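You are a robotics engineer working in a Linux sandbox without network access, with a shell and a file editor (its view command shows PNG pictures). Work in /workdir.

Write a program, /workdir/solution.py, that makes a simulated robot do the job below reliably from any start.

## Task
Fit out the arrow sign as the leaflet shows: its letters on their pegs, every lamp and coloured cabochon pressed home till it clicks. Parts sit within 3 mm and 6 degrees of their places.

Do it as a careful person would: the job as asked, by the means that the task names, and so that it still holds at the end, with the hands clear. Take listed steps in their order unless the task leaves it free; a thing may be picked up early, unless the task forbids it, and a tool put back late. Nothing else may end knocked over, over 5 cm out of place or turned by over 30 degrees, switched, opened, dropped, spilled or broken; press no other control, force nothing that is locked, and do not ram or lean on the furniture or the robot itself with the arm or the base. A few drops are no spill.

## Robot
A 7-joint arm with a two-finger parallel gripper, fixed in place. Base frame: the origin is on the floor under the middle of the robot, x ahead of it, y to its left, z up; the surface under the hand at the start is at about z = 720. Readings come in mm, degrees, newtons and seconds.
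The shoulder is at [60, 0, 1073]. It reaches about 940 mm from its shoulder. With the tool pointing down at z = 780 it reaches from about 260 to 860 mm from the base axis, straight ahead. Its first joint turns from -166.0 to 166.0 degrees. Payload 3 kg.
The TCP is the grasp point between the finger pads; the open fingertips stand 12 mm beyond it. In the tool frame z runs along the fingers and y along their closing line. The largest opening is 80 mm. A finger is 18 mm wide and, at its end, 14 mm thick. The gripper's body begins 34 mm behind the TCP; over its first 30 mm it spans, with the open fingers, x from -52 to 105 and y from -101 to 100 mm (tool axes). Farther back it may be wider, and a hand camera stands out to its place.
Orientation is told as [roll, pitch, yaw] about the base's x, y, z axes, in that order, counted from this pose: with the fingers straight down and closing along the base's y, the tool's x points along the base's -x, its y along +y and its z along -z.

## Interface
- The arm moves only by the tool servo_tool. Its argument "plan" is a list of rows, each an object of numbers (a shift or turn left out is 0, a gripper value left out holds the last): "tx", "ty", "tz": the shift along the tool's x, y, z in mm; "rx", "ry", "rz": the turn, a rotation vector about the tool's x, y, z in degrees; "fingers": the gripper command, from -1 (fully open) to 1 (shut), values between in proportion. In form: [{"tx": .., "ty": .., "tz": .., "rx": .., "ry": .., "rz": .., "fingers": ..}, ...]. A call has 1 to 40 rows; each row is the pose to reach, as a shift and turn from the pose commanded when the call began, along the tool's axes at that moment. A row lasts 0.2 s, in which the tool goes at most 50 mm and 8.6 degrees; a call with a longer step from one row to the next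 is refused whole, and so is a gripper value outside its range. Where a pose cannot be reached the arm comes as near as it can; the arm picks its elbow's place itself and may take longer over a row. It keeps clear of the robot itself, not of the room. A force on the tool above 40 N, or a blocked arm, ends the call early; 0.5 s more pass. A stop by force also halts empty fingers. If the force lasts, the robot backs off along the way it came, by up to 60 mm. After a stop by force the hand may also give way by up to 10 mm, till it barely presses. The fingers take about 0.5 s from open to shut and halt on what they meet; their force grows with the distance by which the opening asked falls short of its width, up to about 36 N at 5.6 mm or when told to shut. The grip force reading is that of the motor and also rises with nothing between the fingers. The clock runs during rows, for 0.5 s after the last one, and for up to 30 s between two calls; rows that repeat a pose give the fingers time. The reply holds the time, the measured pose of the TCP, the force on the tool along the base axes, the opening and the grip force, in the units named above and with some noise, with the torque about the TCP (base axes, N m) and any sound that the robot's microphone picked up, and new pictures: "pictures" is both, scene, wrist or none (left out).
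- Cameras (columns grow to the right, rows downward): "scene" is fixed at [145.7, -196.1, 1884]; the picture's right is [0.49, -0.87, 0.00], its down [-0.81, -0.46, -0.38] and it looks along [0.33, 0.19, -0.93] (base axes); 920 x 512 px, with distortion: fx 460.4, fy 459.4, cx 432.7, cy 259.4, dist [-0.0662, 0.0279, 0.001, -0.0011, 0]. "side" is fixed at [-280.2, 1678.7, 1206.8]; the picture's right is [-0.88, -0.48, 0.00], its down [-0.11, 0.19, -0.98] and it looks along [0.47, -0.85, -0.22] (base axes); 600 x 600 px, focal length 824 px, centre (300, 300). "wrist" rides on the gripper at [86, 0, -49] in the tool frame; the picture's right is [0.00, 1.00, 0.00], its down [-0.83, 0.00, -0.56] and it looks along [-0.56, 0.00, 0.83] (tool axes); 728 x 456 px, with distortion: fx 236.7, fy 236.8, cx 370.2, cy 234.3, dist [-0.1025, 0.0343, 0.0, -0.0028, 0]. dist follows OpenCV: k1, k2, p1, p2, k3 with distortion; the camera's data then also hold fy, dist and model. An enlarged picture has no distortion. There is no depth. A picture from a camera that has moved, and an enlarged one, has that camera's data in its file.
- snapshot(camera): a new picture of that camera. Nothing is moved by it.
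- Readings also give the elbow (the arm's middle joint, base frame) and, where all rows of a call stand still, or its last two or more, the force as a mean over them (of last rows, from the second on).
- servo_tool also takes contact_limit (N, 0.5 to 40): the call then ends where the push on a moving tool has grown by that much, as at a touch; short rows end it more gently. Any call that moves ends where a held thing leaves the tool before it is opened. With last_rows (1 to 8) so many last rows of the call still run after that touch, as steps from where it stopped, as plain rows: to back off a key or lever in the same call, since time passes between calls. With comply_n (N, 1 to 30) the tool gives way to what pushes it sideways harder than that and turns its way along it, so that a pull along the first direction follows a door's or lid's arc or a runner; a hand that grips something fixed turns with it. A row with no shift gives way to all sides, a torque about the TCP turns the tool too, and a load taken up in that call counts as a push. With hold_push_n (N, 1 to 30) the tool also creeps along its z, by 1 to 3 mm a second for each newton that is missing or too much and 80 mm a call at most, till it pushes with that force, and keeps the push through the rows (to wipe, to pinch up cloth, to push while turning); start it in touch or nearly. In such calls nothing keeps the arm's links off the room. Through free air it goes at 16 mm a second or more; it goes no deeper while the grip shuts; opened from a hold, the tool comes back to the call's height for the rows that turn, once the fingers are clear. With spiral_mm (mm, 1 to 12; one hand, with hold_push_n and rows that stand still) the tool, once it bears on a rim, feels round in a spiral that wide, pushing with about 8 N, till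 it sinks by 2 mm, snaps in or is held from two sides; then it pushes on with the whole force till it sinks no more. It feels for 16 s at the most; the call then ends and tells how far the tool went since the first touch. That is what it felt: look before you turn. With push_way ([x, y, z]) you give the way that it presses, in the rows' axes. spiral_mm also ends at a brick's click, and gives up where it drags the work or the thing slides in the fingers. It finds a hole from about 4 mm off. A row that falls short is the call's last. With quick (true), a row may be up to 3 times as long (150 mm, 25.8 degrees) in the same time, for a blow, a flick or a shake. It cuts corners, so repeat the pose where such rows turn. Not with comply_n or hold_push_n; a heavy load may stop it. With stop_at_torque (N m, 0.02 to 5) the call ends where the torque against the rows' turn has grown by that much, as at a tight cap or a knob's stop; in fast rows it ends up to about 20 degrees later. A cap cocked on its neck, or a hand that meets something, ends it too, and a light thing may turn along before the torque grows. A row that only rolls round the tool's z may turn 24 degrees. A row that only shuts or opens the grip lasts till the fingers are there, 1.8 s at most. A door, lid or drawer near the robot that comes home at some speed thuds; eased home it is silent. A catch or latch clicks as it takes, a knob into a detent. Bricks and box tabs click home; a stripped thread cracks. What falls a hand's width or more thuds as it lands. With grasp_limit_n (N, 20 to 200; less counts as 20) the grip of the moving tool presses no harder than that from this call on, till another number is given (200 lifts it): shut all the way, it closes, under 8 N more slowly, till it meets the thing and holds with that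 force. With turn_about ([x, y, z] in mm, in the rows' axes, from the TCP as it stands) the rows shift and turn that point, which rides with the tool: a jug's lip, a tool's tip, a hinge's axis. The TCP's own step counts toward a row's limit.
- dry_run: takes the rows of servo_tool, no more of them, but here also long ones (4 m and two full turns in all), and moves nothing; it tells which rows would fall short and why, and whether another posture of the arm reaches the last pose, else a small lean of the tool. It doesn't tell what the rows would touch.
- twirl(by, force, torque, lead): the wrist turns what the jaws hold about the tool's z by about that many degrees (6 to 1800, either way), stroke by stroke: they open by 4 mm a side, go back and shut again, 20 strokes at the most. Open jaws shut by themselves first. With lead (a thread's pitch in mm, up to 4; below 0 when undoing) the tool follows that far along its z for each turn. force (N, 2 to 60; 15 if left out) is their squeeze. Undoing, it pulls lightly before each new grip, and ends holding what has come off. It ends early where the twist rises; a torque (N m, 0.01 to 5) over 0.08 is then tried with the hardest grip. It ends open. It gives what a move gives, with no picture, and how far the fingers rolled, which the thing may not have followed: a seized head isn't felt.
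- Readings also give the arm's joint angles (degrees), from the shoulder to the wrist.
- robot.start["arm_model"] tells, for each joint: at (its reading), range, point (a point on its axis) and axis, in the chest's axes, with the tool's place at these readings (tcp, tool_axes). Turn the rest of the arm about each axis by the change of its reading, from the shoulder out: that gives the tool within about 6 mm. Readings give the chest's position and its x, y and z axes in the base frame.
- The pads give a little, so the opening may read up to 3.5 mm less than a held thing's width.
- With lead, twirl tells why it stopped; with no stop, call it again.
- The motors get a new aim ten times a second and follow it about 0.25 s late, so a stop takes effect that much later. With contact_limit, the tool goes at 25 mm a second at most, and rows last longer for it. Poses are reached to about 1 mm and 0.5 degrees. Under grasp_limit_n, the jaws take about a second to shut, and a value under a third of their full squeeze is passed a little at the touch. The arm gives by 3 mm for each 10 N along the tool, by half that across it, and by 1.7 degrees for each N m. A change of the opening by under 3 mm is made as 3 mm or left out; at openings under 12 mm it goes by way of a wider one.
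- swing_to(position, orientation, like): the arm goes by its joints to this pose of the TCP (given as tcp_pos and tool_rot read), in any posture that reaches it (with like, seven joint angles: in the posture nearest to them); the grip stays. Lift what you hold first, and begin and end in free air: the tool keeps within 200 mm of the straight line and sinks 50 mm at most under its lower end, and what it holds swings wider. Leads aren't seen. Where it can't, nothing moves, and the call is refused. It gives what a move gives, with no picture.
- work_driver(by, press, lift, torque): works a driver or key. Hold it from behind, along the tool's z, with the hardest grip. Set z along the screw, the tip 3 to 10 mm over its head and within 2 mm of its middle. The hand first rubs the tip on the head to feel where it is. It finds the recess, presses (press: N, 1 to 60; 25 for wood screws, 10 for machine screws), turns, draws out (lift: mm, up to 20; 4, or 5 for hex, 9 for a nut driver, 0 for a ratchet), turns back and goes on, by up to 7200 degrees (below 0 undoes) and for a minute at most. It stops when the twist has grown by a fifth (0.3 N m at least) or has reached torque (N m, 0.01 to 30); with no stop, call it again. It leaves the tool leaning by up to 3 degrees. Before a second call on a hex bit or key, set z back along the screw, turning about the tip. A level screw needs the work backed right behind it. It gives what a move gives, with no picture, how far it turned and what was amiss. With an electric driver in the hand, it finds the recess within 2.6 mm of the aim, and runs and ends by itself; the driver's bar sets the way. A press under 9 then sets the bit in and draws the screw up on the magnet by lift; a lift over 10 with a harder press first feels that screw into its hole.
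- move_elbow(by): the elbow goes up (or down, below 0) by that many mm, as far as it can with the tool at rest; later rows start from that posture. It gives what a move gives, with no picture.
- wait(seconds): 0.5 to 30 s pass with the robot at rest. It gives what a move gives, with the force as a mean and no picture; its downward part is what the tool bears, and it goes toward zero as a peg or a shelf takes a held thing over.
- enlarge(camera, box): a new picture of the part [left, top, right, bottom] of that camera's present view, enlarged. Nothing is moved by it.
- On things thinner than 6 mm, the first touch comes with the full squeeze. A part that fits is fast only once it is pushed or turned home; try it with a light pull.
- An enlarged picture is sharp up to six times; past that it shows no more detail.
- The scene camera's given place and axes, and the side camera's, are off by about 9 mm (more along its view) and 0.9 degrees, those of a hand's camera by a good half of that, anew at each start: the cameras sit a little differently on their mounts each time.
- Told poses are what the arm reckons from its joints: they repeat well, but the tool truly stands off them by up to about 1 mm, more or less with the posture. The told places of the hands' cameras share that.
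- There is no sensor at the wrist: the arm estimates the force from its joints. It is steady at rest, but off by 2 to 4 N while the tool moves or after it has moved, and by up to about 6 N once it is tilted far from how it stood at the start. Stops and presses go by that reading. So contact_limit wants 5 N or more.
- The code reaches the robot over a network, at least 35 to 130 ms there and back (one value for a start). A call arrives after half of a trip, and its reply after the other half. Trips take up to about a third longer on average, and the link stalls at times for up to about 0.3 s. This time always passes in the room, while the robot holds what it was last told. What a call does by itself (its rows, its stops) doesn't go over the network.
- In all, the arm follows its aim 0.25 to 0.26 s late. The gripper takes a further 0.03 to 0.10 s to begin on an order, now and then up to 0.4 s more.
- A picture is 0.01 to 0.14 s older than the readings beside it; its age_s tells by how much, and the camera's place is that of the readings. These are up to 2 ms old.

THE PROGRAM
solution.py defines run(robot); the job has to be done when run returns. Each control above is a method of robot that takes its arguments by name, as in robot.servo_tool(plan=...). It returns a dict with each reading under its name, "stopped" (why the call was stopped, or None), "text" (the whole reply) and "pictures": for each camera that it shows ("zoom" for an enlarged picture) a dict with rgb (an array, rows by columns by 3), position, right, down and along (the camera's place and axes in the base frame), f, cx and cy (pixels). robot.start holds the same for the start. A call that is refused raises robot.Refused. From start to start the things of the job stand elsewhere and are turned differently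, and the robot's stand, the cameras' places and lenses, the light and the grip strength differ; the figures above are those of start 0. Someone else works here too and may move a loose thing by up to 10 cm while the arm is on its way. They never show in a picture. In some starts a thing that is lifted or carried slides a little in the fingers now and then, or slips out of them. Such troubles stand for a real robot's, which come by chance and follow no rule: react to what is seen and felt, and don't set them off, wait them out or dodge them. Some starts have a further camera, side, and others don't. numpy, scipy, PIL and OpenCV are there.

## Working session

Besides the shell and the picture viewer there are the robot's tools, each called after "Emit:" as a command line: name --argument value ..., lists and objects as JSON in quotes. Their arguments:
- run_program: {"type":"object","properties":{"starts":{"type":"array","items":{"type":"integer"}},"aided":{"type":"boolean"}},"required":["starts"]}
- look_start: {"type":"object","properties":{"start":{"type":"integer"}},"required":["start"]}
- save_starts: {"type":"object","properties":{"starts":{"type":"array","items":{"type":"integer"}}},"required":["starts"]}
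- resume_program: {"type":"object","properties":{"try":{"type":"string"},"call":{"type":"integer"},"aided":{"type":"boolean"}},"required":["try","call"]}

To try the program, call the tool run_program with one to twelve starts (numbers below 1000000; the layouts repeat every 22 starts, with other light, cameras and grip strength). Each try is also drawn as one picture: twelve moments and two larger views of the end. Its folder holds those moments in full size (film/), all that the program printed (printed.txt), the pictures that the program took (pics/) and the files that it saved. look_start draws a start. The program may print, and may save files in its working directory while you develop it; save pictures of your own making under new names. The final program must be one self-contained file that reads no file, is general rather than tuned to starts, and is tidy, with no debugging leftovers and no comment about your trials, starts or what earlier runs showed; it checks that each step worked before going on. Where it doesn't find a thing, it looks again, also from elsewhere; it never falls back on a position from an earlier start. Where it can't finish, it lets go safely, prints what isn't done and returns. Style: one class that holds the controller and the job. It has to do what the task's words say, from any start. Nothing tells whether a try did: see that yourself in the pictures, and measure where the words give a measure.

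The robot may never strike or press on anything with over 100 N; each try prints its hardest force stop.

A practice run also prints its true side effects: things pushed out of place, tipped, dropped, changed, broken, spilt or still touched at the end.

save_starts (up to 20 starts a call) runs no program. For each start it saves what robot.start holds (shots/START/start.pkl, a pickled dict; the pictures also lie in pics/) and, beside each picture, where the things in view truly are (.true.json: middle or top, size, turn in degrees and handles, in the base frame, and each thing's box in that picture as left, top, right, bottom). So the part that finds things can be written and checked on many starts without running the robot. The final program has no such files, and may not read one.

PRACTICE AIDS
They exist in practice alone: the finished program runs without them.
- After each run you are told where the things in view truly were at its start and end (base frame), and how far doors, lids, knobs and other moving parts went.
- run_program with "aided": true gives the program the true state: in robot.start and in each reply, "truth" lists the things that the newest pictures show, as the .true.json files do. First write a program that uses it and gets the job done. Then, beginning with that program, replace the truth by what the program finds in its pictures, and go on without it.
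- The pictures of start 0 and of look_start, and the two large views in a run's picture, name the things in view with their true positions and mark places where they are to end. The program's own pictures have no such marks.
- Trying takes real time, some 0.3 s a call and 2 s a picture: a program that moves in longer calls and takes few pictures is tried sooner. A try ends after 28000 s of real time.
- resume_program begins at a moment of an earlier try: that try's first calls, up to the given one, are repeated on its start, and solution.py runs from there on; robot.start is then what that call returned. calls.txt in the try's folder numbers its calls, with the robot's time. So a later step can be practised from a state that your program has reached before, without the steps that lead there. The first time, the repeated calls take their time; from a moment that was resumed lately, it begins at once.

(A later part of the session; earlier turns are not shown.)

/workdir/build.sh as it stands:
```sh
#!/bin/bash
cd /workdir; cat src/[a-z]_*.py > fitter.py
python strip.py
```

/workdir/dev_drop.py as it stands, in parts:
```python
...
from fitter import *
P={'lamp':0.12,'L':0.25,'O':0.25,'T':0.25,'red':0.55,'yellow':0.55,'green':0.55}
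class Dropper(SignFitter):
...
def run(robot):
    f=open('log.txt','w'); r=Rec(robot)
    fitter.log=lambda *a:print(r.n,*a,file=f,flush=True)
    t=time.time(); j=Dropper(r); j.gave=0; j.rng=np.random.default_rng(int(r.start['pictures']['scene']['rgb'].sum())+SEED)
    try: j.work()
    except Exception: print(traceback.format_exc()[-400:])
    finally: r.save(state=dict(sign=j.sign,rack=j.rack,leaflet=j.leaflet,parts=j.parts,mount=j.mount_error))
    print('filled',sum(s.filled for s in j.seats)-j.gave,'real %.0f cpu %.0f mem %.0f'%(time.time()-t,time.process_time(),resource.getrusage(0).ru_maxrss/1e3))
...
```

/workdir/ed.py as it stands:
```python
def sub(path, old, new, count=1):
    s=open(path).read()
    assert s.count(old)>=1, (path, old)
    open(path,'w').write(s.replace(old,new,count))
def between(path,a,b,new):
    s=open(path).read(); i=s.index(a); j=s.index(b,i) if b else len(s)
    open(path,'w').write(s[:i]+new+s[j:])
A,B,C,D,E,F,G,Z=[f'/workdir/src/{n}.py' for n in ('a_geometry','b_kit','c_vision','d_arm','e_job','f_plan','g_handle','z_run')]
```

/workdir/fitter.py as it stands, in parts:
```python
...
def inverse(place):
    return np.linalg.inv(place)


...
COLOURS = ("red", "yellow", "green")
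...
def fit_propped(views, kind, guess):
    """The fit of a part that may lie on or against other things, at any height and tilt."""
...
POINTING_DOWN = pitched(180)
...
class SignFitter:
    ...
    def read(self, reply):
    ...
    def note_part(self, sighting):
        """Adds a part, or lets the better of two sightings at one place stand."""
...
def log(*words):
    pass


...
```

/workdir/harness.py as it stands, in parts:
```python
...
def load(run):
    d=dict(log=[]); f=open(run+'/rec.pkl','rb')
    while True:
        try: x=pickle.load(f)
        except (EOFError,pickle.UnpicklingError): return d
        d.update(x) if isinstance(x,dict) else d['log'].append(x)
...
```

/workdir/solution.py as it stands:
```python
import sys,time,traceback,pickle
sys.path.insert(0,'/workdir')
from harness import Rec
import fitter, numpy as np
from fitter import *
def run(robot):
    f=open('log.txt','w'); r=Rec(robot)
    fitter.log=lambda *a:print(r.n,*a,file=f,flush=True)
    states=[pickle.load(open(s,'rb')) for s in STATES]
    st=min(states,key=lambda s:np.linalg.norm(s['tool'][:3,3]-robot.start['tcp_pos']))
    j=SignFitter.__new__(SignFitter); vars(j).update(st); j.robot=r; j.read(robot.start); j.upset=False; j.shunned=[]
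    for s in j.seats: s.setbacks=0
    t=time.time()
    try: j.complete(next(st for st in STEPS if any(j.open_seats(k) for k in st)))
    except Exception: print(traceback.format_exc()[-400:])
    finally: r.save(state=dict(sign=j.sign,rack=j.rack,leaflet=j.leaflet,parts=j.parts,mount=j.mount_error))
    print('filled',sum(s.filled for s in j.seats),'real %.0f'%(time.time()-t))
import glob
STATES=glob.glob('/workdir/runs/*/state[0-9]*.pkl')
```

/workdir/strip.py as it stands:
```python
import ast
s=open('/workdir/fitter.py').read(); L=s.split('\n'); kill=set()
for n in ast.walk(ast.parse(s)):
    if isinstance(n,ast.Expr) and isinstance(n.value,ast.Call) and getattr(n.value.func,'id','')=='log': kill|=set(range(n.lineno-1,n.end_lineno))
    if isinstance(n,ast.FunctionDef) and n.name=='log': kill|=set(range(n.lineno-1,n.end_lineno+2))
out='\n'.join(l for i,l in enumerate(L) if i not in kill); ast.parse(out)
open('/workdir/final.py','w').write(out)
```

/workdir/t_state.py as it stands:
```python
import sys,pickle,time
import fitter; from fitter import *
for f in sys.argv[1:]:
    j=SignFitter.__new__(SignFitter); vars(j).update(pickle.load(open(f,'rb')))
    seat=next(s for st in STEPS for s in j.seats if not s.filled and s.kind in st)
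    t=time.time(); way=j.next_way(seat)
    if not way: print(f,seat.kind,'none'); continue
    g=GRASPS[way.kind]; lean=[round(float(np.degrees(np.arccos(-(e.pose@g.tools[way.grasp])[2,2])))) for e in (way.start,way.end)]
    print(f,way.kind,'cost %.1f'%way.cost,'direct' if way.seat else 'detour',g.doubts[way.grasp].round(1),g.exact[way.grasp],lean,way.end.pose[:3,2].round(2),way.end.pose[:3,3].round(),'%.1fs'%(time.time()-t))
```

```bash
cd /workdir && python - <<'E'
from ed import *
between(E,"        found = fit_propped(views","    def search",'''        if len(views) > 1:
            found = fit_propped(views, hint.kind, hint.pose)
            log("  inspected", hint.kind, round(found.agrees, 2), round(found.visible, 2),
                (inverse(self.sign.pose) @ found.pose)[:3, 3].round(1), (inverse(self.sign.pose) @ found.pose)[:3, 2].round(2))
            if found.agrees > 0.55 and found.visible > 0.35:
                self.note_part(Record(kind=hint.kind, pose=found.pose, seat=None, score=2, blur=0))

''')
E
./build.sh; python t_stats.py 022 | grep "'cab'" | cut -c1-200; cat > t_bias.py <<'E'
import glob,re,sys,numpy as np
from harness import load
from fitter import *
def nums(s): return [float(x) for x in re.findall(r'-?\d+\.?\d*(?:e-?\d+)?',s)]
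for batch in sys.argv[1:]:
  R=[]
  for run in sorted(glob.glob(f'runs/{batch}_*')):
    d=load(run)['log']; kind=None; hand=None
    for l in open(run+'/log.txt'):
        w=l.split(); n=nums(l)
        if 'cost' in w: kind=w[1]; stuck=0; lean=n[-1]
        if kind not in COLOURS: continue
        if 'hand' in w: hand=n[2:8]
        if w[1]=='lowered': stuck=n[3]>5; low=n[1:3]
        if w[1]=='felt': low=n[1:3]
        if w[1]=='pushed' and hand and abs(lean)<12:
            r=d[int(w[0])-1][2]; M=Rotation.from_euler('xyz',r['tool_rot'],degrees=True).as_matrix()@POINTING_DOWN[:3,:3]
            R.append([stuck,*(np.r_[low,0]@M)[:2],*(np.array(r['force'])@M)[:2],*hand])
  R=np.array(R); np.set_printoptions(precision=2,suppress=True)
  for s in (0,1): print(batch,s,(R[:,0]==s).sum(),R[R[:,0]==s,1:].mean(0),R[R[:,0]==s,1:].std(0))
  print('corr', np.corrcoef(R[:,1],R[:,5])[0,1].round(2), np.corrcoef(R[:,2],R[:,6])[0,1].round(2))
E
python t_bias.py 022 023
```

```text
('cab', 'felt') 37 z [-1.4 -0.6 -0.   0.3  0.5  1.  14.4] stuck 1 lateral [0.9 1.5 2. ]
('cab', 'hand') 84 median [ 0.7 -0.5 -0.1  0.1  0.   0.3  0. ] mad [0.  0.7 0.4 0.5 0.1 0.6 0. ] min agrees 0.11
('cab', 'lowered') 85 z [-0.2  0.3  0.9  1.8 10.8 11.7 28.9] stuck 39 lateral [0.5 0.9 1.3]
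('cab', 'not seen') [('62:597', 0.0, 1.0), ('65:565', 0.59, 1.0)] 2
('cab', 'pushed') 83 Fz [ 1.  14.2 18.  21.8 23. ] no click 0
('cab', 'sign') 88 shift [0.4 0.8 1.3]
022 0 42 [-0.05  0.06  0.56  0.82 -0.24 -0.07 -0.06  0.02  0.37  0.  ] [0.37 0.33 4.79 5.38 1.   0.44 0.63 0.14 0.91 0.02]
022 1 31 [-0.72 -0.06  1.52  0.9  -0.5   0.03  0.33 -0.02  0.22  0.  ] [0.67 0.41 5.78 6.08 0.77 0.53 0.56 0.2  0.92 0.03]
corr 0.25 -0.17
023 0 26 [-0.18 -0.04  2.09 -0.08 -0.49  0.06  0.36 -0.02  0.47  0.  ] [0.33 0.3  4.52 3.86 0.83 0.5  0.41 0.12 0.81 0.  ]
023 1 19 [-0.69 -0.1   1.77  1.81 -0.81 -0.04  0.62 -0.05  0.33  0.  ] [0.74 0.31 5.78 3.52 0.84 0.56 0.53 0.11 0.55 0.  ]
corr 0.29 -0.41
```

```bash
cd /workdir && awk 'length>120{print FNR": "length}' final.py | tr '\n' ' '; wc -l final.py; python - <<'E'
s=open('dev_drop.py').read()
s=s.replace("P={'lamp':0.12,'L':0.25,'O':0.25,'T':0.25,'red':0.55,'yellow':0.55,'green':0.55}","P={'lamp':0.1,'L':0.2,'O':0.2,'T':0.2,'red':0.65,'yellow':0.65,'green':0.65}")
s=s.replace("fitter.log=lambda *a:print(r.n,*a,file=f,flush=True)","fitter.log=lambda *a:print(r.n,*a,file=f,flush=True); fitter.print=lambda *a:None; fitter.PATIENCE=6")
open('dev_drop.py','w').write(s)
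E
cp dev_drop.py solution.py; python t_state.py runs/023_start95/state639.pkl
```

```text
364: 122 408: 121 472: 132 609: 122 618: 123 761: 124 808: 128 918: 128 942: 123 956: 121 966: 131 1084: 142 1087: 121 1109: 122 1120: 123 1129: 133 1453 final.py
runs/023_start95/state639.pkl red cost 16.4 detour 1.8 False [34, 45] [1. 0. 0.] [  3. 600. 741.] 4.3s
```

Emit:
run_program --starts '[100,101,102,103,104,105,106,107,108,109]' --aided true

```text
start 100: the program ran to its end; ended at 1363 s after 909 calls; force stops 0; side effects: none; picture: runs/025_start100/film.png
truly, at the start (base frame, mm): angled letter middle [720.0, 478.0, 726.0], turned 86.0 degrees; round letter middle [556.0, 553.0, 726.0], turned 63.0 degrees; crossed letter middle [821.0, 426.0, 726.0], turned 84.0 degrees; round letter middle [525.0, 460.0, 726.0], turned -90.0 degrees; plug-in lamp middle [739.0, 327.0, 730.0], turned 26.0 degrees; plug-in lamp middle [606.0, 455.0, 730.0], turned 106.0 degrees; plug-in lamp middle [699.0, 59.0, 730.0], turned 5.0 degrees; plug-in lamp middle [409.0, 479.0, 730.0], turned -157.0 degrees; plug-in lamp middle [730.0, 555.0, 730.0], turned 141.0 degrees; plug-in lamp middle [654.0, 527.0, 730.0], turned 150.0 degrees; plug-in lamp middle [786.0, 233.0, 730.0], turned -11.0 degrees; plug-in lamp middle [694.0, 217.0, 730.0], turned 152.0 degrees; cabochon middle [672.0, -185.0, 744.0], turned 123.0 degrees; cabochon middle [708.0, -108.0, 744.0], turned -175.0 degrees; cabochon middle [519.0, -312.0, 744.0], turned 87.0 degrees; cabochon middle [679.0, -430.0, 744.0], turned -30.0 degrees
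truly, at the end (base frame, mm): angled letter middle [555.0, 215.0, 756.0], turned -90.0 degrees; round letter middle [555.0, 149.0, 756.0], turned -90.0 degrees; crossed letter middle [556.0, 83.0, 756.0], turned -90.0 degrees; round letter middle [555.0, 17.0, 756.0], turned -90.0 degrees; plug-in lamp middle [625.0, 116.0, 772.0], turned -19.0 degrees; plug-in lamp middle [555.0, -58.0, 772.0], turned -42.0 degrees; plug-in lamp middle [555.0, -132.0, 772.0], turned -98.0 degrees; plug-in lamp middle [625.0, 27.0, 772.0], turned -8.0 degrees; plug-in lamp middle [485.0, 205.0, 772.0], turned 82.0 degrees; plug-in lamp middle [625.0, 205.0, 772.0], turned 83.0 degrees; plug-in lamp middle [485.0, 116.0, 772.0], turned -141.0 degrees; plug-in lamp middle [485.0, 27.0, 772.0], turned -64.0 degrees; cabochon middle [555.0, -132.0, 774.0], turned -41.0 degrees; cabochon middle [625.0, 116.0, 774.0], turned 113.0 degrees; cabochon middle [485.0, 205.0, 774.0], turned -152.0 degrees; cabochon middle [625.0, 27.0, 774.0], turned 59.0 degrees
filled 20 real 1852 cpu 166 mem 383

start 101: the program ran to its end; ended at 1669 s after 1120 calls; force stops 0; side effects: none; picture: runs/025_start101/film.png
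truly, at the start (base frame, mm): angled letter middle [439.0, 684.0, 726.0], turned 60.0 degrees; round letter middle [49.0, 571.0, 726.0], turned -136.0 degrees; crossed letter middle [598.0, 451.0, 726.0], turned 32.0 degrees; round letter middle [277.0, 717.0, 726.0], turned -57.0 degrees; plug-in lamp middle [107.0, 500.0, 730.0], turned -163.0 degrees; plug-in lamp middle [230.0, 627.0, 730.0], turned 100.0 degrees; plug-in lamp middle [185.0, 496.0, 730.0], turned 140.0 degrees; plug-in lamp middle [530.0, 530.0, 730.0], turned -122.0 degrees; plug-in lamp middle [391.0, 206.0, 730.0], turned 49.0 degrees; plug-in lamp middle [176.0, 366.0, 730.0], turned 122.0 degrees; plug-in lamp middle [343.0, 779.0, 730.0], turned -163.0 degrees; plug-in lamp middle [217.0, 564.0, 730.0], turned 4.0 degrees; cabochon middle [571.0, 61.0, 744.0], turned -92.0 degrees; cabochon middle [708.0, 327.0, 744.0], turned 1.0 degrees; cabochon middle [774.0, 180.0, 744.0], turned 14.0 degrees; cabochon middle [848.0, 130.0, 744.0], turned -90.0 degrees
truly, at the end (base frame, mm): angled letter middle [382.0, 403.0, 756.0], turned -45.0 degrees; round letter middle [522.0, 263.0, 756.0], turned 134.0 degrees; crossed letter middle [475.0, 309.0, 756.0], turned -45.0 degrees; round letter middle [429.0, 356.0, 756.0], turned 135.0 degrees; plug-in lamp middle [564.0, 319.0, 772.0], turned 84.0 degrees; plug-in lamp middle [339.0, 346.0, 772.0], turned 33.0 degrees; plug-in lamp middle [627.0, 158.0, 772.0], turned -39.0 degrees; plug-in lamp middle [439.0, 445.0, 772.0], turned 18.0 degrees; plug-in lamp middle [501.0, 382.0, 772.0], turned 49.0 degrees; plug-in lamp middle [402.0, 283.0, 772.0], turned -76.0 degrees; plug-in lamp middle [465.0, 221.0, 772.0], turned -43.0 degrees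; plug-in lamp middle [575.0, 210.0, 772.0], turned 5.0 degrees; cabochon middle [439.0, 445.0, 774.0], turned -137.0 degrees; cabochon middle [501.0, 382.0, 774.0], turned 53.0 degrees; cabochon middle [339.0, 346.0, 774.0], turned -156.0 degrees; cabochon middle [564.0, 319.0, 774.0], turned -68.0 degrees
filled 20 real 2203 cpu 212 mem 381

start 102: the program ran to its end; ended at 1629 s after 1090 calls; force stops 0; side effects: none; picture: runs/025_start102/film.png
truly, at the start (base frame, mm): angled letter middle [833.0, 280.0, 726.0], turned -172.0 degrees; round letter middle [329.0, 292.0, 726.0], turned 178.0 degrees; crossed letter middle [719.0, 432.0, 726.0], turned -77.0 degrees; round letter middle [454.0, 489.0, 726.0], turned 129.0 degrees; plug-in lamp middle [476.0, 358.0, 730.0], turned 61.0 degrees; plug-in lamp middle [568.0, 418.0, 730.0], turned 60.0 degrees; plug-in lamp middle [331.0, 167.0, 730.0], turned 174.0 degrees; plug-in lamp middle [641.0, 456.0, 730.0], turned -16.0 degrees; plug-in lamp middle [691.0, 115.0, 730.0], turned 176.0 degrees; plug-in lamp middle [338.0, 83.0, 730.0], turned -148.0 degrees; plug-in lamp middle [482.0, 225.0, 730.0], turned 109.0 degrees; plug-in lamp middle [346.0, 212.0, 730.0], turned 142.0 degrees; cabochon middle [634.0, -305.0, 744.0], turned -180.0 degrees; cabochon middle [714.0, -95.0, 744.0], turned 72.0 degrees; cabochon middle [536.0, -407.0, 744.0], turned 64.0 degrees; cabochon middle [628.0, -391.0, 744.0], turned -28.0 degrees
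truly, at the end (base frame, mm): angled letter middle [505.0, 165.0, 756.0], turned -90.0 degrees; round letter middle [505.0, 99.0, 756.0], turned -90.0 degrees; crossed letter middle [506.0, 33.0, 756.0], turned -90.0 degrees; round letter middle [505.0, -33.0, 756.0], turned 90.0 degrees; plug-in lamp middle [505.0, -182.0, 772.0], turned -51.0 degrees; plug-in lamp middle [575.0, 155.0, 772.0], turned 59.0 degrees; plug-in lamp middle [435.0, 155.0, 772.0], turned 77.0 degrees; plug-in lamp middle [575.0, 66.0, 772.0], turned -8.0 degrees; plug-in lamp middle [575.0, -23.0, 772.0], turned -4.0 degrees; plug-in lamp middle [435.0, -23.0, 772.0], turned -81.0 degrees; plug-in lamp middle [435.0, 66.0, 772.0], turned -130.0 degrees; plug-in lamp middle [505.0, -108.0, 772.0], turned -38.0 degrees; cabochon middle [435.0, -23.0, 774.0], turned 120.0 degrees; cabochon middle [435.0, 66.0, 774.0], turned -152.0 degrees; cabochon middle [435.0, 155.0, 774.0], turned 140.0 degrees; cabochon middle [575.0, -23.0, 774.0], turned -73.0 degrees
filled 20 real 2284 cpu 217 mem 381

start 103: the program ran to its end; ended at 1624 s after 1022 calls; force stops 0; side effects: none; picture: runs/025_start103/film.png
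truly, at the start (base frame, mm): angled letter middle [380.0, 710.0, 726.0], turned -66.0 degrees; round letter middle [121.0, 471.0, 726.0], turned -179.0 degrees; crossed letter middle [497.0, 681.0, 726.0], turned 54.0 degrees; round letter middle [214.0, 553.0, 726.0], turned -36.0 degrees; plug-in lamp middle [272.0, 627.0, 730.0], turned 162.0 degrees; plug-in lamp middle [35.0, 589.0, 730.0], turned 144.0 degrees; plug-in lamp middle [223.0, 665.0, 730.0], turned 144.0 degrees; plug-in lamp middle [254.0, 345.0, 730.0], turned 133.0 degrees; plug-in lamp middle [138.0, 667.0, 730.0], turned 125.0 degrees; plug-in lamp middle [459.0, 772.0, 730.0], turned 100.0 degrees; plug-in lamp middle [327.0, 280.0, 730.0], turned -82.0 degrees; plug-in lamp middle [578.0, 489.0, 730.0], turned -3.0 degrees; cabochon middle [610.0, 35.0, 744.0], turned -122.0 degrees; cabochon middle [823.0, 162.0, 744.0], turned 152.0 degrees; cabochon middle [493.0, 64.0, 744.0], turned -36.0 degrees; cabochon middle [940.0, 102.0, 744.0], turned -129.0 degrees
truly, at the end (base frame, mm): angled letter middle [382.0, 403.0, 756.0], turned -45.0 degrees; round letter middle [428.0, 356.0, 756.0], turned 136.0 degrees; crossed letter middle [475.0, 310.0, 756.0], turned -45.0 degrees; round letter middle [522.0, 263.0, 756.0], turned 135.0 degrees; plug-in lamp middle [339.0, 346.0, 772.0], turned 144.0 degrees; plug-in lamp middle [564.0, 320.0, 772.0], turned -10.0 degrees; plug-in lamp middle [501.0, 383.0, 772.0], turned 87.0 degrees; plug-in lamp middle [402.0, 284.0, 772.0], turned -104.0 degrees; plug-in lamp middle [627.0, 158.0, 772.0], turned 34.0 degrees; plug-in lamp middle [438.0, 445.0, 772.0], turned 34.0 degrees; plug-in lamp middle [575.0, 210.0, 772.0], turned 32.0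 degrees; plug-in lamp middle [465.0, 221.0, 772.0], turned -33.0 degrees; cabochon middle [627.0, 158.0, 774.0], turned -107.0 degrees; cabochon middle [501.0, 383.0, 774.0], turned -11.0 degrees; cabochon middle [564.0, 320.0, 774.0], turned -51.0 degrees; cabochon middle [1154.0, 124.0, 742.0], turned 105.0 degrees
filled 19 real 2108 cpu 202 mem 380

start 104: the program ran to its end; ended at 1482 s after 956 calls; force stops 0; side effects: none; picture: runs/025_start104/film.png
truly, at the start (base frame, mm): angled letter middle [758.0, 402.0, 726.0], turned 149.0 degrees; round letter middle [468.0, 409.0, 726.0], turned -87.0 degrees; crossed letter middle [636.0, 300.0, 726.0], turned -5.0 degrees; round letter middle [413.0, 315.0, 726.0], turned 127.0 degrees; plug-in lamp middle [336.0, 130.0, 730.0], turned -171.0 degrees; plug-in lamp middle [335.0, 1.0, 730.0], turned -142.0 degrees; plug-in lamp middle [342.0, 176.0, 730.0], turned -134.0 degrees; plug-in lamp middle [779.0, 168.0, 730.0], turned 124.0 degrees; plug-in lamp middle [539.0, 314.0, 730.0], turned 126.0 degrees; plug-in lamp middle [872.0, 194.0, 730.0], turned -89.0 degrees; plug-in lamp middle [680.0, -79.0, 730.0], turned -68.0 degrees; plug-in lamp middle [716.0, 58.0, 730.0], turned 86.0 degrees; cabochon middle [765.0, -392.0, 744.0], turned 173.0 degrees; cabochon middle [686.0, -194.0, 744.0], turned -48.0 degrees; cabochon middle [632.0, -509.0, 744.0], turned -163.0 degrees; cabochon middle [359.0, -578.0, 744.0], turned -111.0 degrees
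truly, at the end (base frame, mm): angled letter middle [505.0, 66.0, 756.0], turned -90.0 degrees; round letter middle [504.0, -1.0, 756.0], turned -90.0 degrees; crossed letter middle [505.0, -67.0, 756.0], turned -90.0 degrees; round letter middle [505.0, -133.0, 756.0], turned 90.0 degrees; plug-in lamp middle [435.0, 55.0, 772.0], turned 95.0 degrees; plug-in lamp middle [505.0, -282.0, 772.0], turned -60.0 degrees; plug-in lamp middle [575.0, -123.0, 772.0], turned -67.0 degrees; plug-in lamp middle [435.0, -123.0, 772.0], turned -64.0 degrees; plug-in lamp middle [575.0, -34.0, 772.0], turned 61.0 degrees; plug-in lamp middle [575.0, 55.0, 772.0], turned 4.0 degrees; plug-in lamp middle [435.0, -34.0, 772.0], turned -106.0 degrees; plug-in lamp middle [505.0, -208.0, 772.0], turned -36.0 degrees; cabochon middle [575.0, 55.0, 774.0], turned -52.0 degrees; cabochon middle [575.0, -34.0, 774.0], turned -121.0 degrees; cabochon middle [575.0, -123.0, 774.0], turned -151.0 degrees; cabochon middle [435.0, 55.0, 774.0], turned -7.0 degrees
filled 20 real 1966 cpu 157 mem 394

start 105: the program ran to its end; ended at 1503 s after 967 calls; force stops 0; side effects: sign dome6 on the floor; picture: runs/025_start105/film.png
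truly, at the start (base frame, mm): angled letter middle [723.0, 117.0, 726.0], turned 101.0 degrees; round letter middle [306.0, -159.0, 726.0], turned -120.0 degrees; crossed letter middle [709.0, -19.0, 726.0], turned -122.0 degrees; round letter middle [485.0, 239.0, 726.0], turned 72.0 degrees; plug-in lamp middle [524.0, 140.0, 730.0], turned 119.0 degrees; plug-in lamp middle [612.0, 253.0, 730.0], turned 64.0 degrees; plug-in lamp middle [296.0, 48.0, 730.0], turned 171.0 degrees; plug-in lamp middle [615.0, -218.0, 730.0], turned 149.0 degrees; plug-in lamp middle [402.0, -27.0, 730.0], turned 46.0 degrees; plug-in lamp middle [624.0, -16.0, 730.0], turned -159.0 degrees; plug-in lamp middle [375.0, 129.0, 730.0], turned 83.0 degrees; plug-in lamp middle [682.0, -226.0, 730.0], turned -134.0 degrees; cabochon middle [458.0, -657.0, 744.0], turned 72.0 degrees; cabochon middle [644.0, -573.0, 744.0], turned -101.0 degrees; cabochon middle [491.0, -765.0, 744.0], turned -12.0 degrees; cabochon middle [498.0, -526.0, 744.0], turned -81.0 degrees
truly, at the end (base frame, mm): angled letter middle [455.0, -85.0, 756.0], turned -90.0 degrees; round letter middle [455.0, -284.0, 756.0], turned 90.0 degrees; crossed letter middle [454.0, -217.0, 756.0], turned -90.0 degrees; round letter middle [455.0, -151.0, 756.0], turned 89.0 degrees; plug-in lamp middle [525.0, -95.0, 772.0], turned -33.0 degrees; plug-in lamp middle [525.0, -184.0, 772.0], turned -28.0 degrees; plug-in lamp middle [385.0, -184.0, 772.0], turned -123.0 degrees; plug-in lamp middle [525.0, -273.0, 772.0], turned -55.0 degrees; plug-in lamp middle [455.0, -432.0, 772.0], turned -99.0 degrees; plug-in lamp middle [455.0, -358.0, 772.0], turned -29.0 degrees; plug-in lamp middle [385.0, -95.0,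 772.0], turned 74.0 degrees; plug-in lamp middle [385.0, -273.0, 772.0], turned -133.0 degrees; cabochon middle [455.0, -432.0, 774.0], turned 180.0 degrees; cabochon middle [525.0, -184.0, 774.0], turned 66.0 degrees; cabochon middle [525.0, -273.0, 774.0], turned -147.0 degrees; cabochon middle [385.0, -95.0, 774.0], turned -91.0 degrees
filled 19 real 2138 cpu 213 mem 381

start 106: the program ran to its end; ended at 1404 s after 908 calls; force stops 0; side effects: none; picture: runs/025_start106/film.png
truly, at the start (base frame, mm): angled letter middle [275.0, 819.0, 726.0], turned -145.0 degrees; round letter middle [31.0, 464.0, 726.0], turned -47.0 degrees; crossed letter middle [402.0, 641.0, 726.0], turned 159.0 degrees; round letter middle [171.0, 624.0, 726.0], turned -67.0 degrees; plug-in lamp middle [159.0, 323.0, 730.0], turned -73.0 degrees; plug-in lamp middle [541.0, 419.0, 730.0], turned 109.0 degrees; plug-in lamp middle [118.0, 538.0, 730.0], turned -179.0 degrees; plug-in lamp middle [372.0, 555.0, 730.0], turned -170.0 degrees; plug-in lamp middle [258.0, 699.0, 730.0], turned -141.0 degrees; plug-in lamp middle [483.0, 697.0, 730.0], turned 109.0 degrees; plug-in lamp middle [440.0, 557.0, 730.0], turned -179.0 degrees; plug-in lamp middle [508.0, 479.0, 730.0], turned -124.0 degrees; cabochon middle [640.0, 86.0, 744.0], turned -164.0 degrees; cabochon middle [701.0, 163.0, 744.0], turned 85.0 degrees; cabochon middle [825.0, -22.0, 744.0], turned 128.0 degrees; cabochon middle [825.0, 155.0, 744.0], turned 20.0 degrees
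truly, at the end (base frame, mm): angled letter middle [311.0, 403.0, 756.0], turned -45.0 degrees; round letter middle [357.0, 356.0, 756.0], turned -45.0 degrees; crossed letter middle [405.0, 310.0, 756.0], turned -45.0 degrees; round letter middle [451.0, 263.0, 756.0], turned -45.0 degrees; plug-in lamp middle [269.0, 346.0, 772.0], turned 146.0 degrees; plug-in lamp middle [494.0, 320.0, 772.0], turned -16.0 degrees; plug-in lamp middle [368.0, 445.0, 772.0], turned 62.0 degrees; plug-in lamp middle [504.0, 210.0, 772.0], turned 3.0 degrees; plug-in lamp middle [431.0, 382.0, 772.0], turned 39.0 degrees; plug-in lamp middle [395.0, 221.0, 772.0], turned -21.0 degrees; plug-in lamp middle [332.0, 283.0, 772.0], turned -110.0 degrees; plug-in lamp middle [557.0, 158.0, 772.0], turned -16.0 degrees; cabochon middle [368.0, 445.0, 774.0], turned -2.0 degrees; cabochon middle [431.0, 382.0, 774.0], turned -168.0 degrees; cabochon middle [494.0, 320.0, 774.0], turned -74.0 degrees; cabochon middle [269.0, 346.0, 774.0], turned -132.0 degrees
filled 20 real 2018 cpu 176 mem 382

start 107: the program ran to its end; ended at 1450 s after 955 calls; force stops 0; side effects: sign dome3 on the floor; picture: runs/025_start107/film.png
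truly, at the start (base frame, mm): angled letter middle [112.0, 529.0, 726.0], turned 141.0 degrees; round letter middle [134.0, 639.0, 726.0], turned 161.0 degrees; crossed letter middle [274.0, 659.0, 726.0], turned 167.0 degrees; round letter middle [550.0, 627.0, 726.0], turned -31.0 degrees; plug-in lamp middle [371.0, 175.0, 730.0], turned -179.0 degrees; plug-in lamp middle [456.0, 704.0, 730.0], turned 43.0 degrees; plug-in lamp middle [253.0, 310.0, 730.0], turned -85.0 degrees; plug-in lamp middle [34.0, 492.0, 730.0], turned -119.0 degrees; plug-in lamp middle [591.0, 454.0, 730.0], turned -129.0 degrees; plug-in lamp middle [197.0, 506.0, 730.0], turned -80.0 degrees; plug-in lamp middle [553.0, 487.0, 730.0], turned -118.0 degrees; plug-in lamp middle [371.0, 734.0, 730.0], turned -159.0 degrees; cabochon middle [786.0, -139.0, 744.0], turned 29.0 degrees; cabochon middle [679.0, 403.0, 744.0], turned 6.0 degrees; cabochon middle [738.0, 237.0, 744.0], turned -8.0 degrees; cabochon middle [723.0, 80.0, 744.0], turned 66.0 degrees
truly, at the end (base frame, mm): angled letter middle [382.0, 404.0, 756.0], turned -45.0 degrees; round letter middle [522.0, 263.0, 756.0], turned 135.0 degrees; crossed letter middle [475.0, 309.0, 756.0], turned -45.0 degrees; round letter middle [428.0, 356.0, 756.0], turned 135.0 degrees; plug-in lamp middle [402.0, 283.0, 772.0], turned -54.0 degrees; plug-in lamp middle [465.0, 221.0, 772.0], turned -20.0 degrees; plug-in lamp middle [575.0, 210.0, 772.0], turned -4.0 degrees; plug-in lamp middle [501.0, 382.0, 772.0], turned 20.0 degrees; plug-in lamp middle [339.0, 346.0, 772.0], turned 134.0 degrees; plug-in lamp middle [564.0, 319.0, 772.0], turned 8.0 degrees; plug-in lamp middle [627.0, 158.0, 772.0], turned -5.0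 degrees; plug-in lamp middle [439.0, 445.0, 772.0], turned 23.0 degrees; cabochon middle [439.0, 445.0, 774.0], turned -15.0 degrees; cabochon middle [402.0, 283.0, 774.0], turned -109.0 degrees; cabochon middle [564.0, 319.0, 774.0], turned 161.0 degrees; cabochon middle [1026.0, -247.0, 21.0], turned -45.0 degrees
filled 19 real 1988 cpu 178 mem 380

start 108: the program ran to its end; ended at 1629 s after 1058 calls; force stops 0; side effects: none; picture: runs/025_start108/film.png
truly, at the start (base frame, mm): angled letter middle [643.0, 355.0, 726.0], turned -142.0 degrees; round letter middle [458.0, 359.0, 726.0], turned 71.0 degrees; crossed letter middle [835.0, 319.0, 726.0], turned 178.0 degrees; round letter middle [405.0, 22.0, 726.0], turned 176.0 degrees; plug-in lamp middle [703.0, 444.0, 730.0], turned 173.0 degrees; plug-in lamp middle [723.0, 291.0, 730.0], turned 54.0 degrees; plug-in lamp middle [562.0, 180.0, 730.0], turned 112.0 degrees; plug-in lamp middle [471.0, 441.0, 730.0], turned 34.0 degrees; plug-in lamp middle [709.0, 20.0, 730.0], turned 153.0 degrees; plug-in lamp middle [395.0, 194.0, 730.0], turned -151.0 degrees; plug-in lamp middle [757.0, 100.0, 730.0], turned 88.0 degrees; plug-in lamp middle [842.0, 200.0, 730.0], turned 127.0 degrees; cabochon middle [440.0, -525.0, 744.0], turned -7.0 degrees; cabochon middle [636.0, -293.0, 744.0], turned 87.0 degrees; cabochon middle [706.0, -255.0, 744.0], turned -146.0 degrees; cabochon middle [747.0, -113.0, 744.0], turned -158.0 degrees
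truly, at the end (base frame, mm): angled letter middle [555.0, 116.0, 756.0], turned -90.0 degrees; round letter middle [555.0, 49.0, 756.0], turned 90.0 degrees; crossed letter middle [555.0, -17.0, 756.0], turned -90.0 degrees; round letter middle [555.0, -83.0, 756.0], turned 90.0 degrees; plug-in lamp middle [485.0, 16.0, 772.0], turned -142.0 degrees; plug-in lamp middle [625.0, 105.0, 772.0], turned 50.0 degrees; plug-in lamp middle [555.0, -232.0, 772.0], turned -85.0 degrees; plug-in lamp middle [625.0, 16.0, 772.0], turned -8.0 degrees; plug-in lamp middle [485.0, 105.0, 772.0], turned 68.0 degrees; plug-in lamp middle [625.0, -73.0, 772.0], turned -54.0 degrees; plug-in lamp middle [555.0, -158.0, 772.0], turned -22.0 degrees; plug-in lamp middle [485.0, -73.0, 772.0], turned -65.0 degrees; cabochon middle [555.0, -232.0, 774.0], turned 31.0 degrees; cabochon middle [555.0, -158.0, 774.0], turned -53.0 degrees; cabochon middle [485.0, 105.0, 774.0], turned -120.0 degrees; cabochon middle [625.0, -73.0, 774.0], turned 175.0 degrees
filled 20 real 2295 cpu 214 mem 399

start 109: the program ran to its end; ended at 1864 s after 1174 calls; force stops 0; side effects: none; picture: runs/025_start109/film.png
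truly, at the start (base frame, mm): angled letter middle [495.0, 336.0, 726.0], turned -89.0 degrees; round letter middle [254.0, 385.0, 726.0], turned 89.0 degrees; crossed letter middle [622.0, 392.0, 726.0], turned 172.0 degrees; round letter middle [396.0, 401.0, 726.0], turned -152.0 degrees; plug-in lamp middle [336.0, 297.0, 730.0], turned 143.0 degrees; plug-in lamp middle [220.0, 60.0, 730.0], turned 149.0 degrees; plug-in lamp middle [522.0, -2.0, 730.0], turned 161.0 degrees; plug-in lamp middle [459.0, 130.0, 730.0], turned -45.0 degrees; plug-in lamp middle [715.0, 147.0, 730.0], turned 56.0 degrees; plug-in lamp middle [268.0, -141.0, 730.0], turned 157.0 degrees; plug-in lamp middle [590.0, 0.0, 730.0], turned 67.0 degrees; plug-in lamp middle [587.0, -89.0, 730.0], turned -167.0 degrees; cabochon middle [461.0, -625.0, 744.0], turned -129.0 degrees; cabochon middle [597.0, -329.0, 744.0], turned -131.0 degrees; cabochon middle [250.0, -342.0, 744.0], turned -47.0 degrees; cabochon middle [512.0, -376.0, 744.0], turned -56.0 degrees
truly, at the end (base frame, mm): angled letter middle [405.0, 65.0, 756.0], turned -91.0 degrees; round letter middle [405.0, -133.0, 756.0], turned 89.0 degrees; crossed letter middle [404.0, -67.0, 756.0], turned -90.0 degrees; round letter middle [406.0, -1.0, 756.0], turned 90.0 degrees; plug-in lamp middle [475.0, 55.0, 772.0], turned -14.0 degrees; plug-in lamp middle [405.0, -282.0, 772.0], turned -66.0 degrees; plug-in lamp middle [475.0, -123.0, 772.0], turned 160.0 degrees; plug-in lamp middle [405.0, -208.0, 772.0], turned -51.0 degrees; plug-in lamp middle [335.0, -123.0, 772.0], turned -87.0 degrees; plug-in lamp middle [475.0, -34.0, 772.0], turned -59.0 degrees; plug-in lamp middle [335.0, 55.0, 772.0], turned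 65.0 degrees; cabochon middle [335.0, -123.0, 774.0], turned -164.0 degrees; cabochon middle [335.0, -34.0, 774.0], turned 165.0 degrees; cabochon middle [475.0, -123.0, 774.0], turned 58.0 degrees; cabochon middle [335.0, 55.0, 774.0], turned -57.0 degrees; cabochon middle [405.0, -208.0, 774.0], turned 28.0 degrees
filled 20 real 2471 cpu 246 mem 383
```

```bash
cd /workdir && ls && cat build.sh && wc -l src/*.py final.py && awk 'length>120{print FILENAME": "FNR": "length}' final.py
```

```text
__pycache__
ba0.py
ba1.py
ba2.py
ba3.py
ba4.py
build.sh
cal0.npy
cam.py
dev.py
dev_drop.py
dev_full.py
dev_resume.py
ed.py
edge.py
final.py
fitter.py
fitter_v2.py
harness.py
kin.py
lay.pkl
lay.py
layouts.pkl
layouts2.pkl
mont.py
o1.txt
o2.txt
pics
runs
shots
show.py
signs.pkl
solution.py
src
src_v1
src_v2
start0
stats.py
strip.py
swings.pkl
t_bias.py
t_calls.py
t_cleat.py
t_drops.py
t_hand.py
t_inhand.py
t_lay.py
t_lay2.py
t_leaf.py
t_multi.py
t_pic.py
t_plan.py
t_prof.py
t_replay.py
t_scan.py
t_sign.py
t_slip.py
t_state.py
t_stats.py
t_survey.py
t_swings.py
t_tight.py
t_view.py
t_x.py
t_yaw.py
v
x1.npy
x2.npy
#!/bin/bash
cd /workdir; cat src/[a-z]_*.py > fitter.py
python strip.py
   109 src/a_geometry.py
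   114 src/b_kit.py
   258 src/c_vision.py
   222 src/d_arm.py
   381 src/e_job.py
    70 src/f_plan.py
   320 src/g_handle.py
     8 src/z_run.py
  1453 final.py
  2935 total
final.py: 364: 122
final.py: 408: 121
final.py: 472: 132
final.py: 609: 122
final.py: 618: 123
final.py: 761: 124
final.py: 808: 128
final.py: 918: 128
final.py: 942: 123
final.py: 956: 121
final.py: 966: 131
final.py: 1084: 142
final.py: 1087: 121
final.py: 1109: 122
final.py: 1120: 123
final.py: 1129: 133
```

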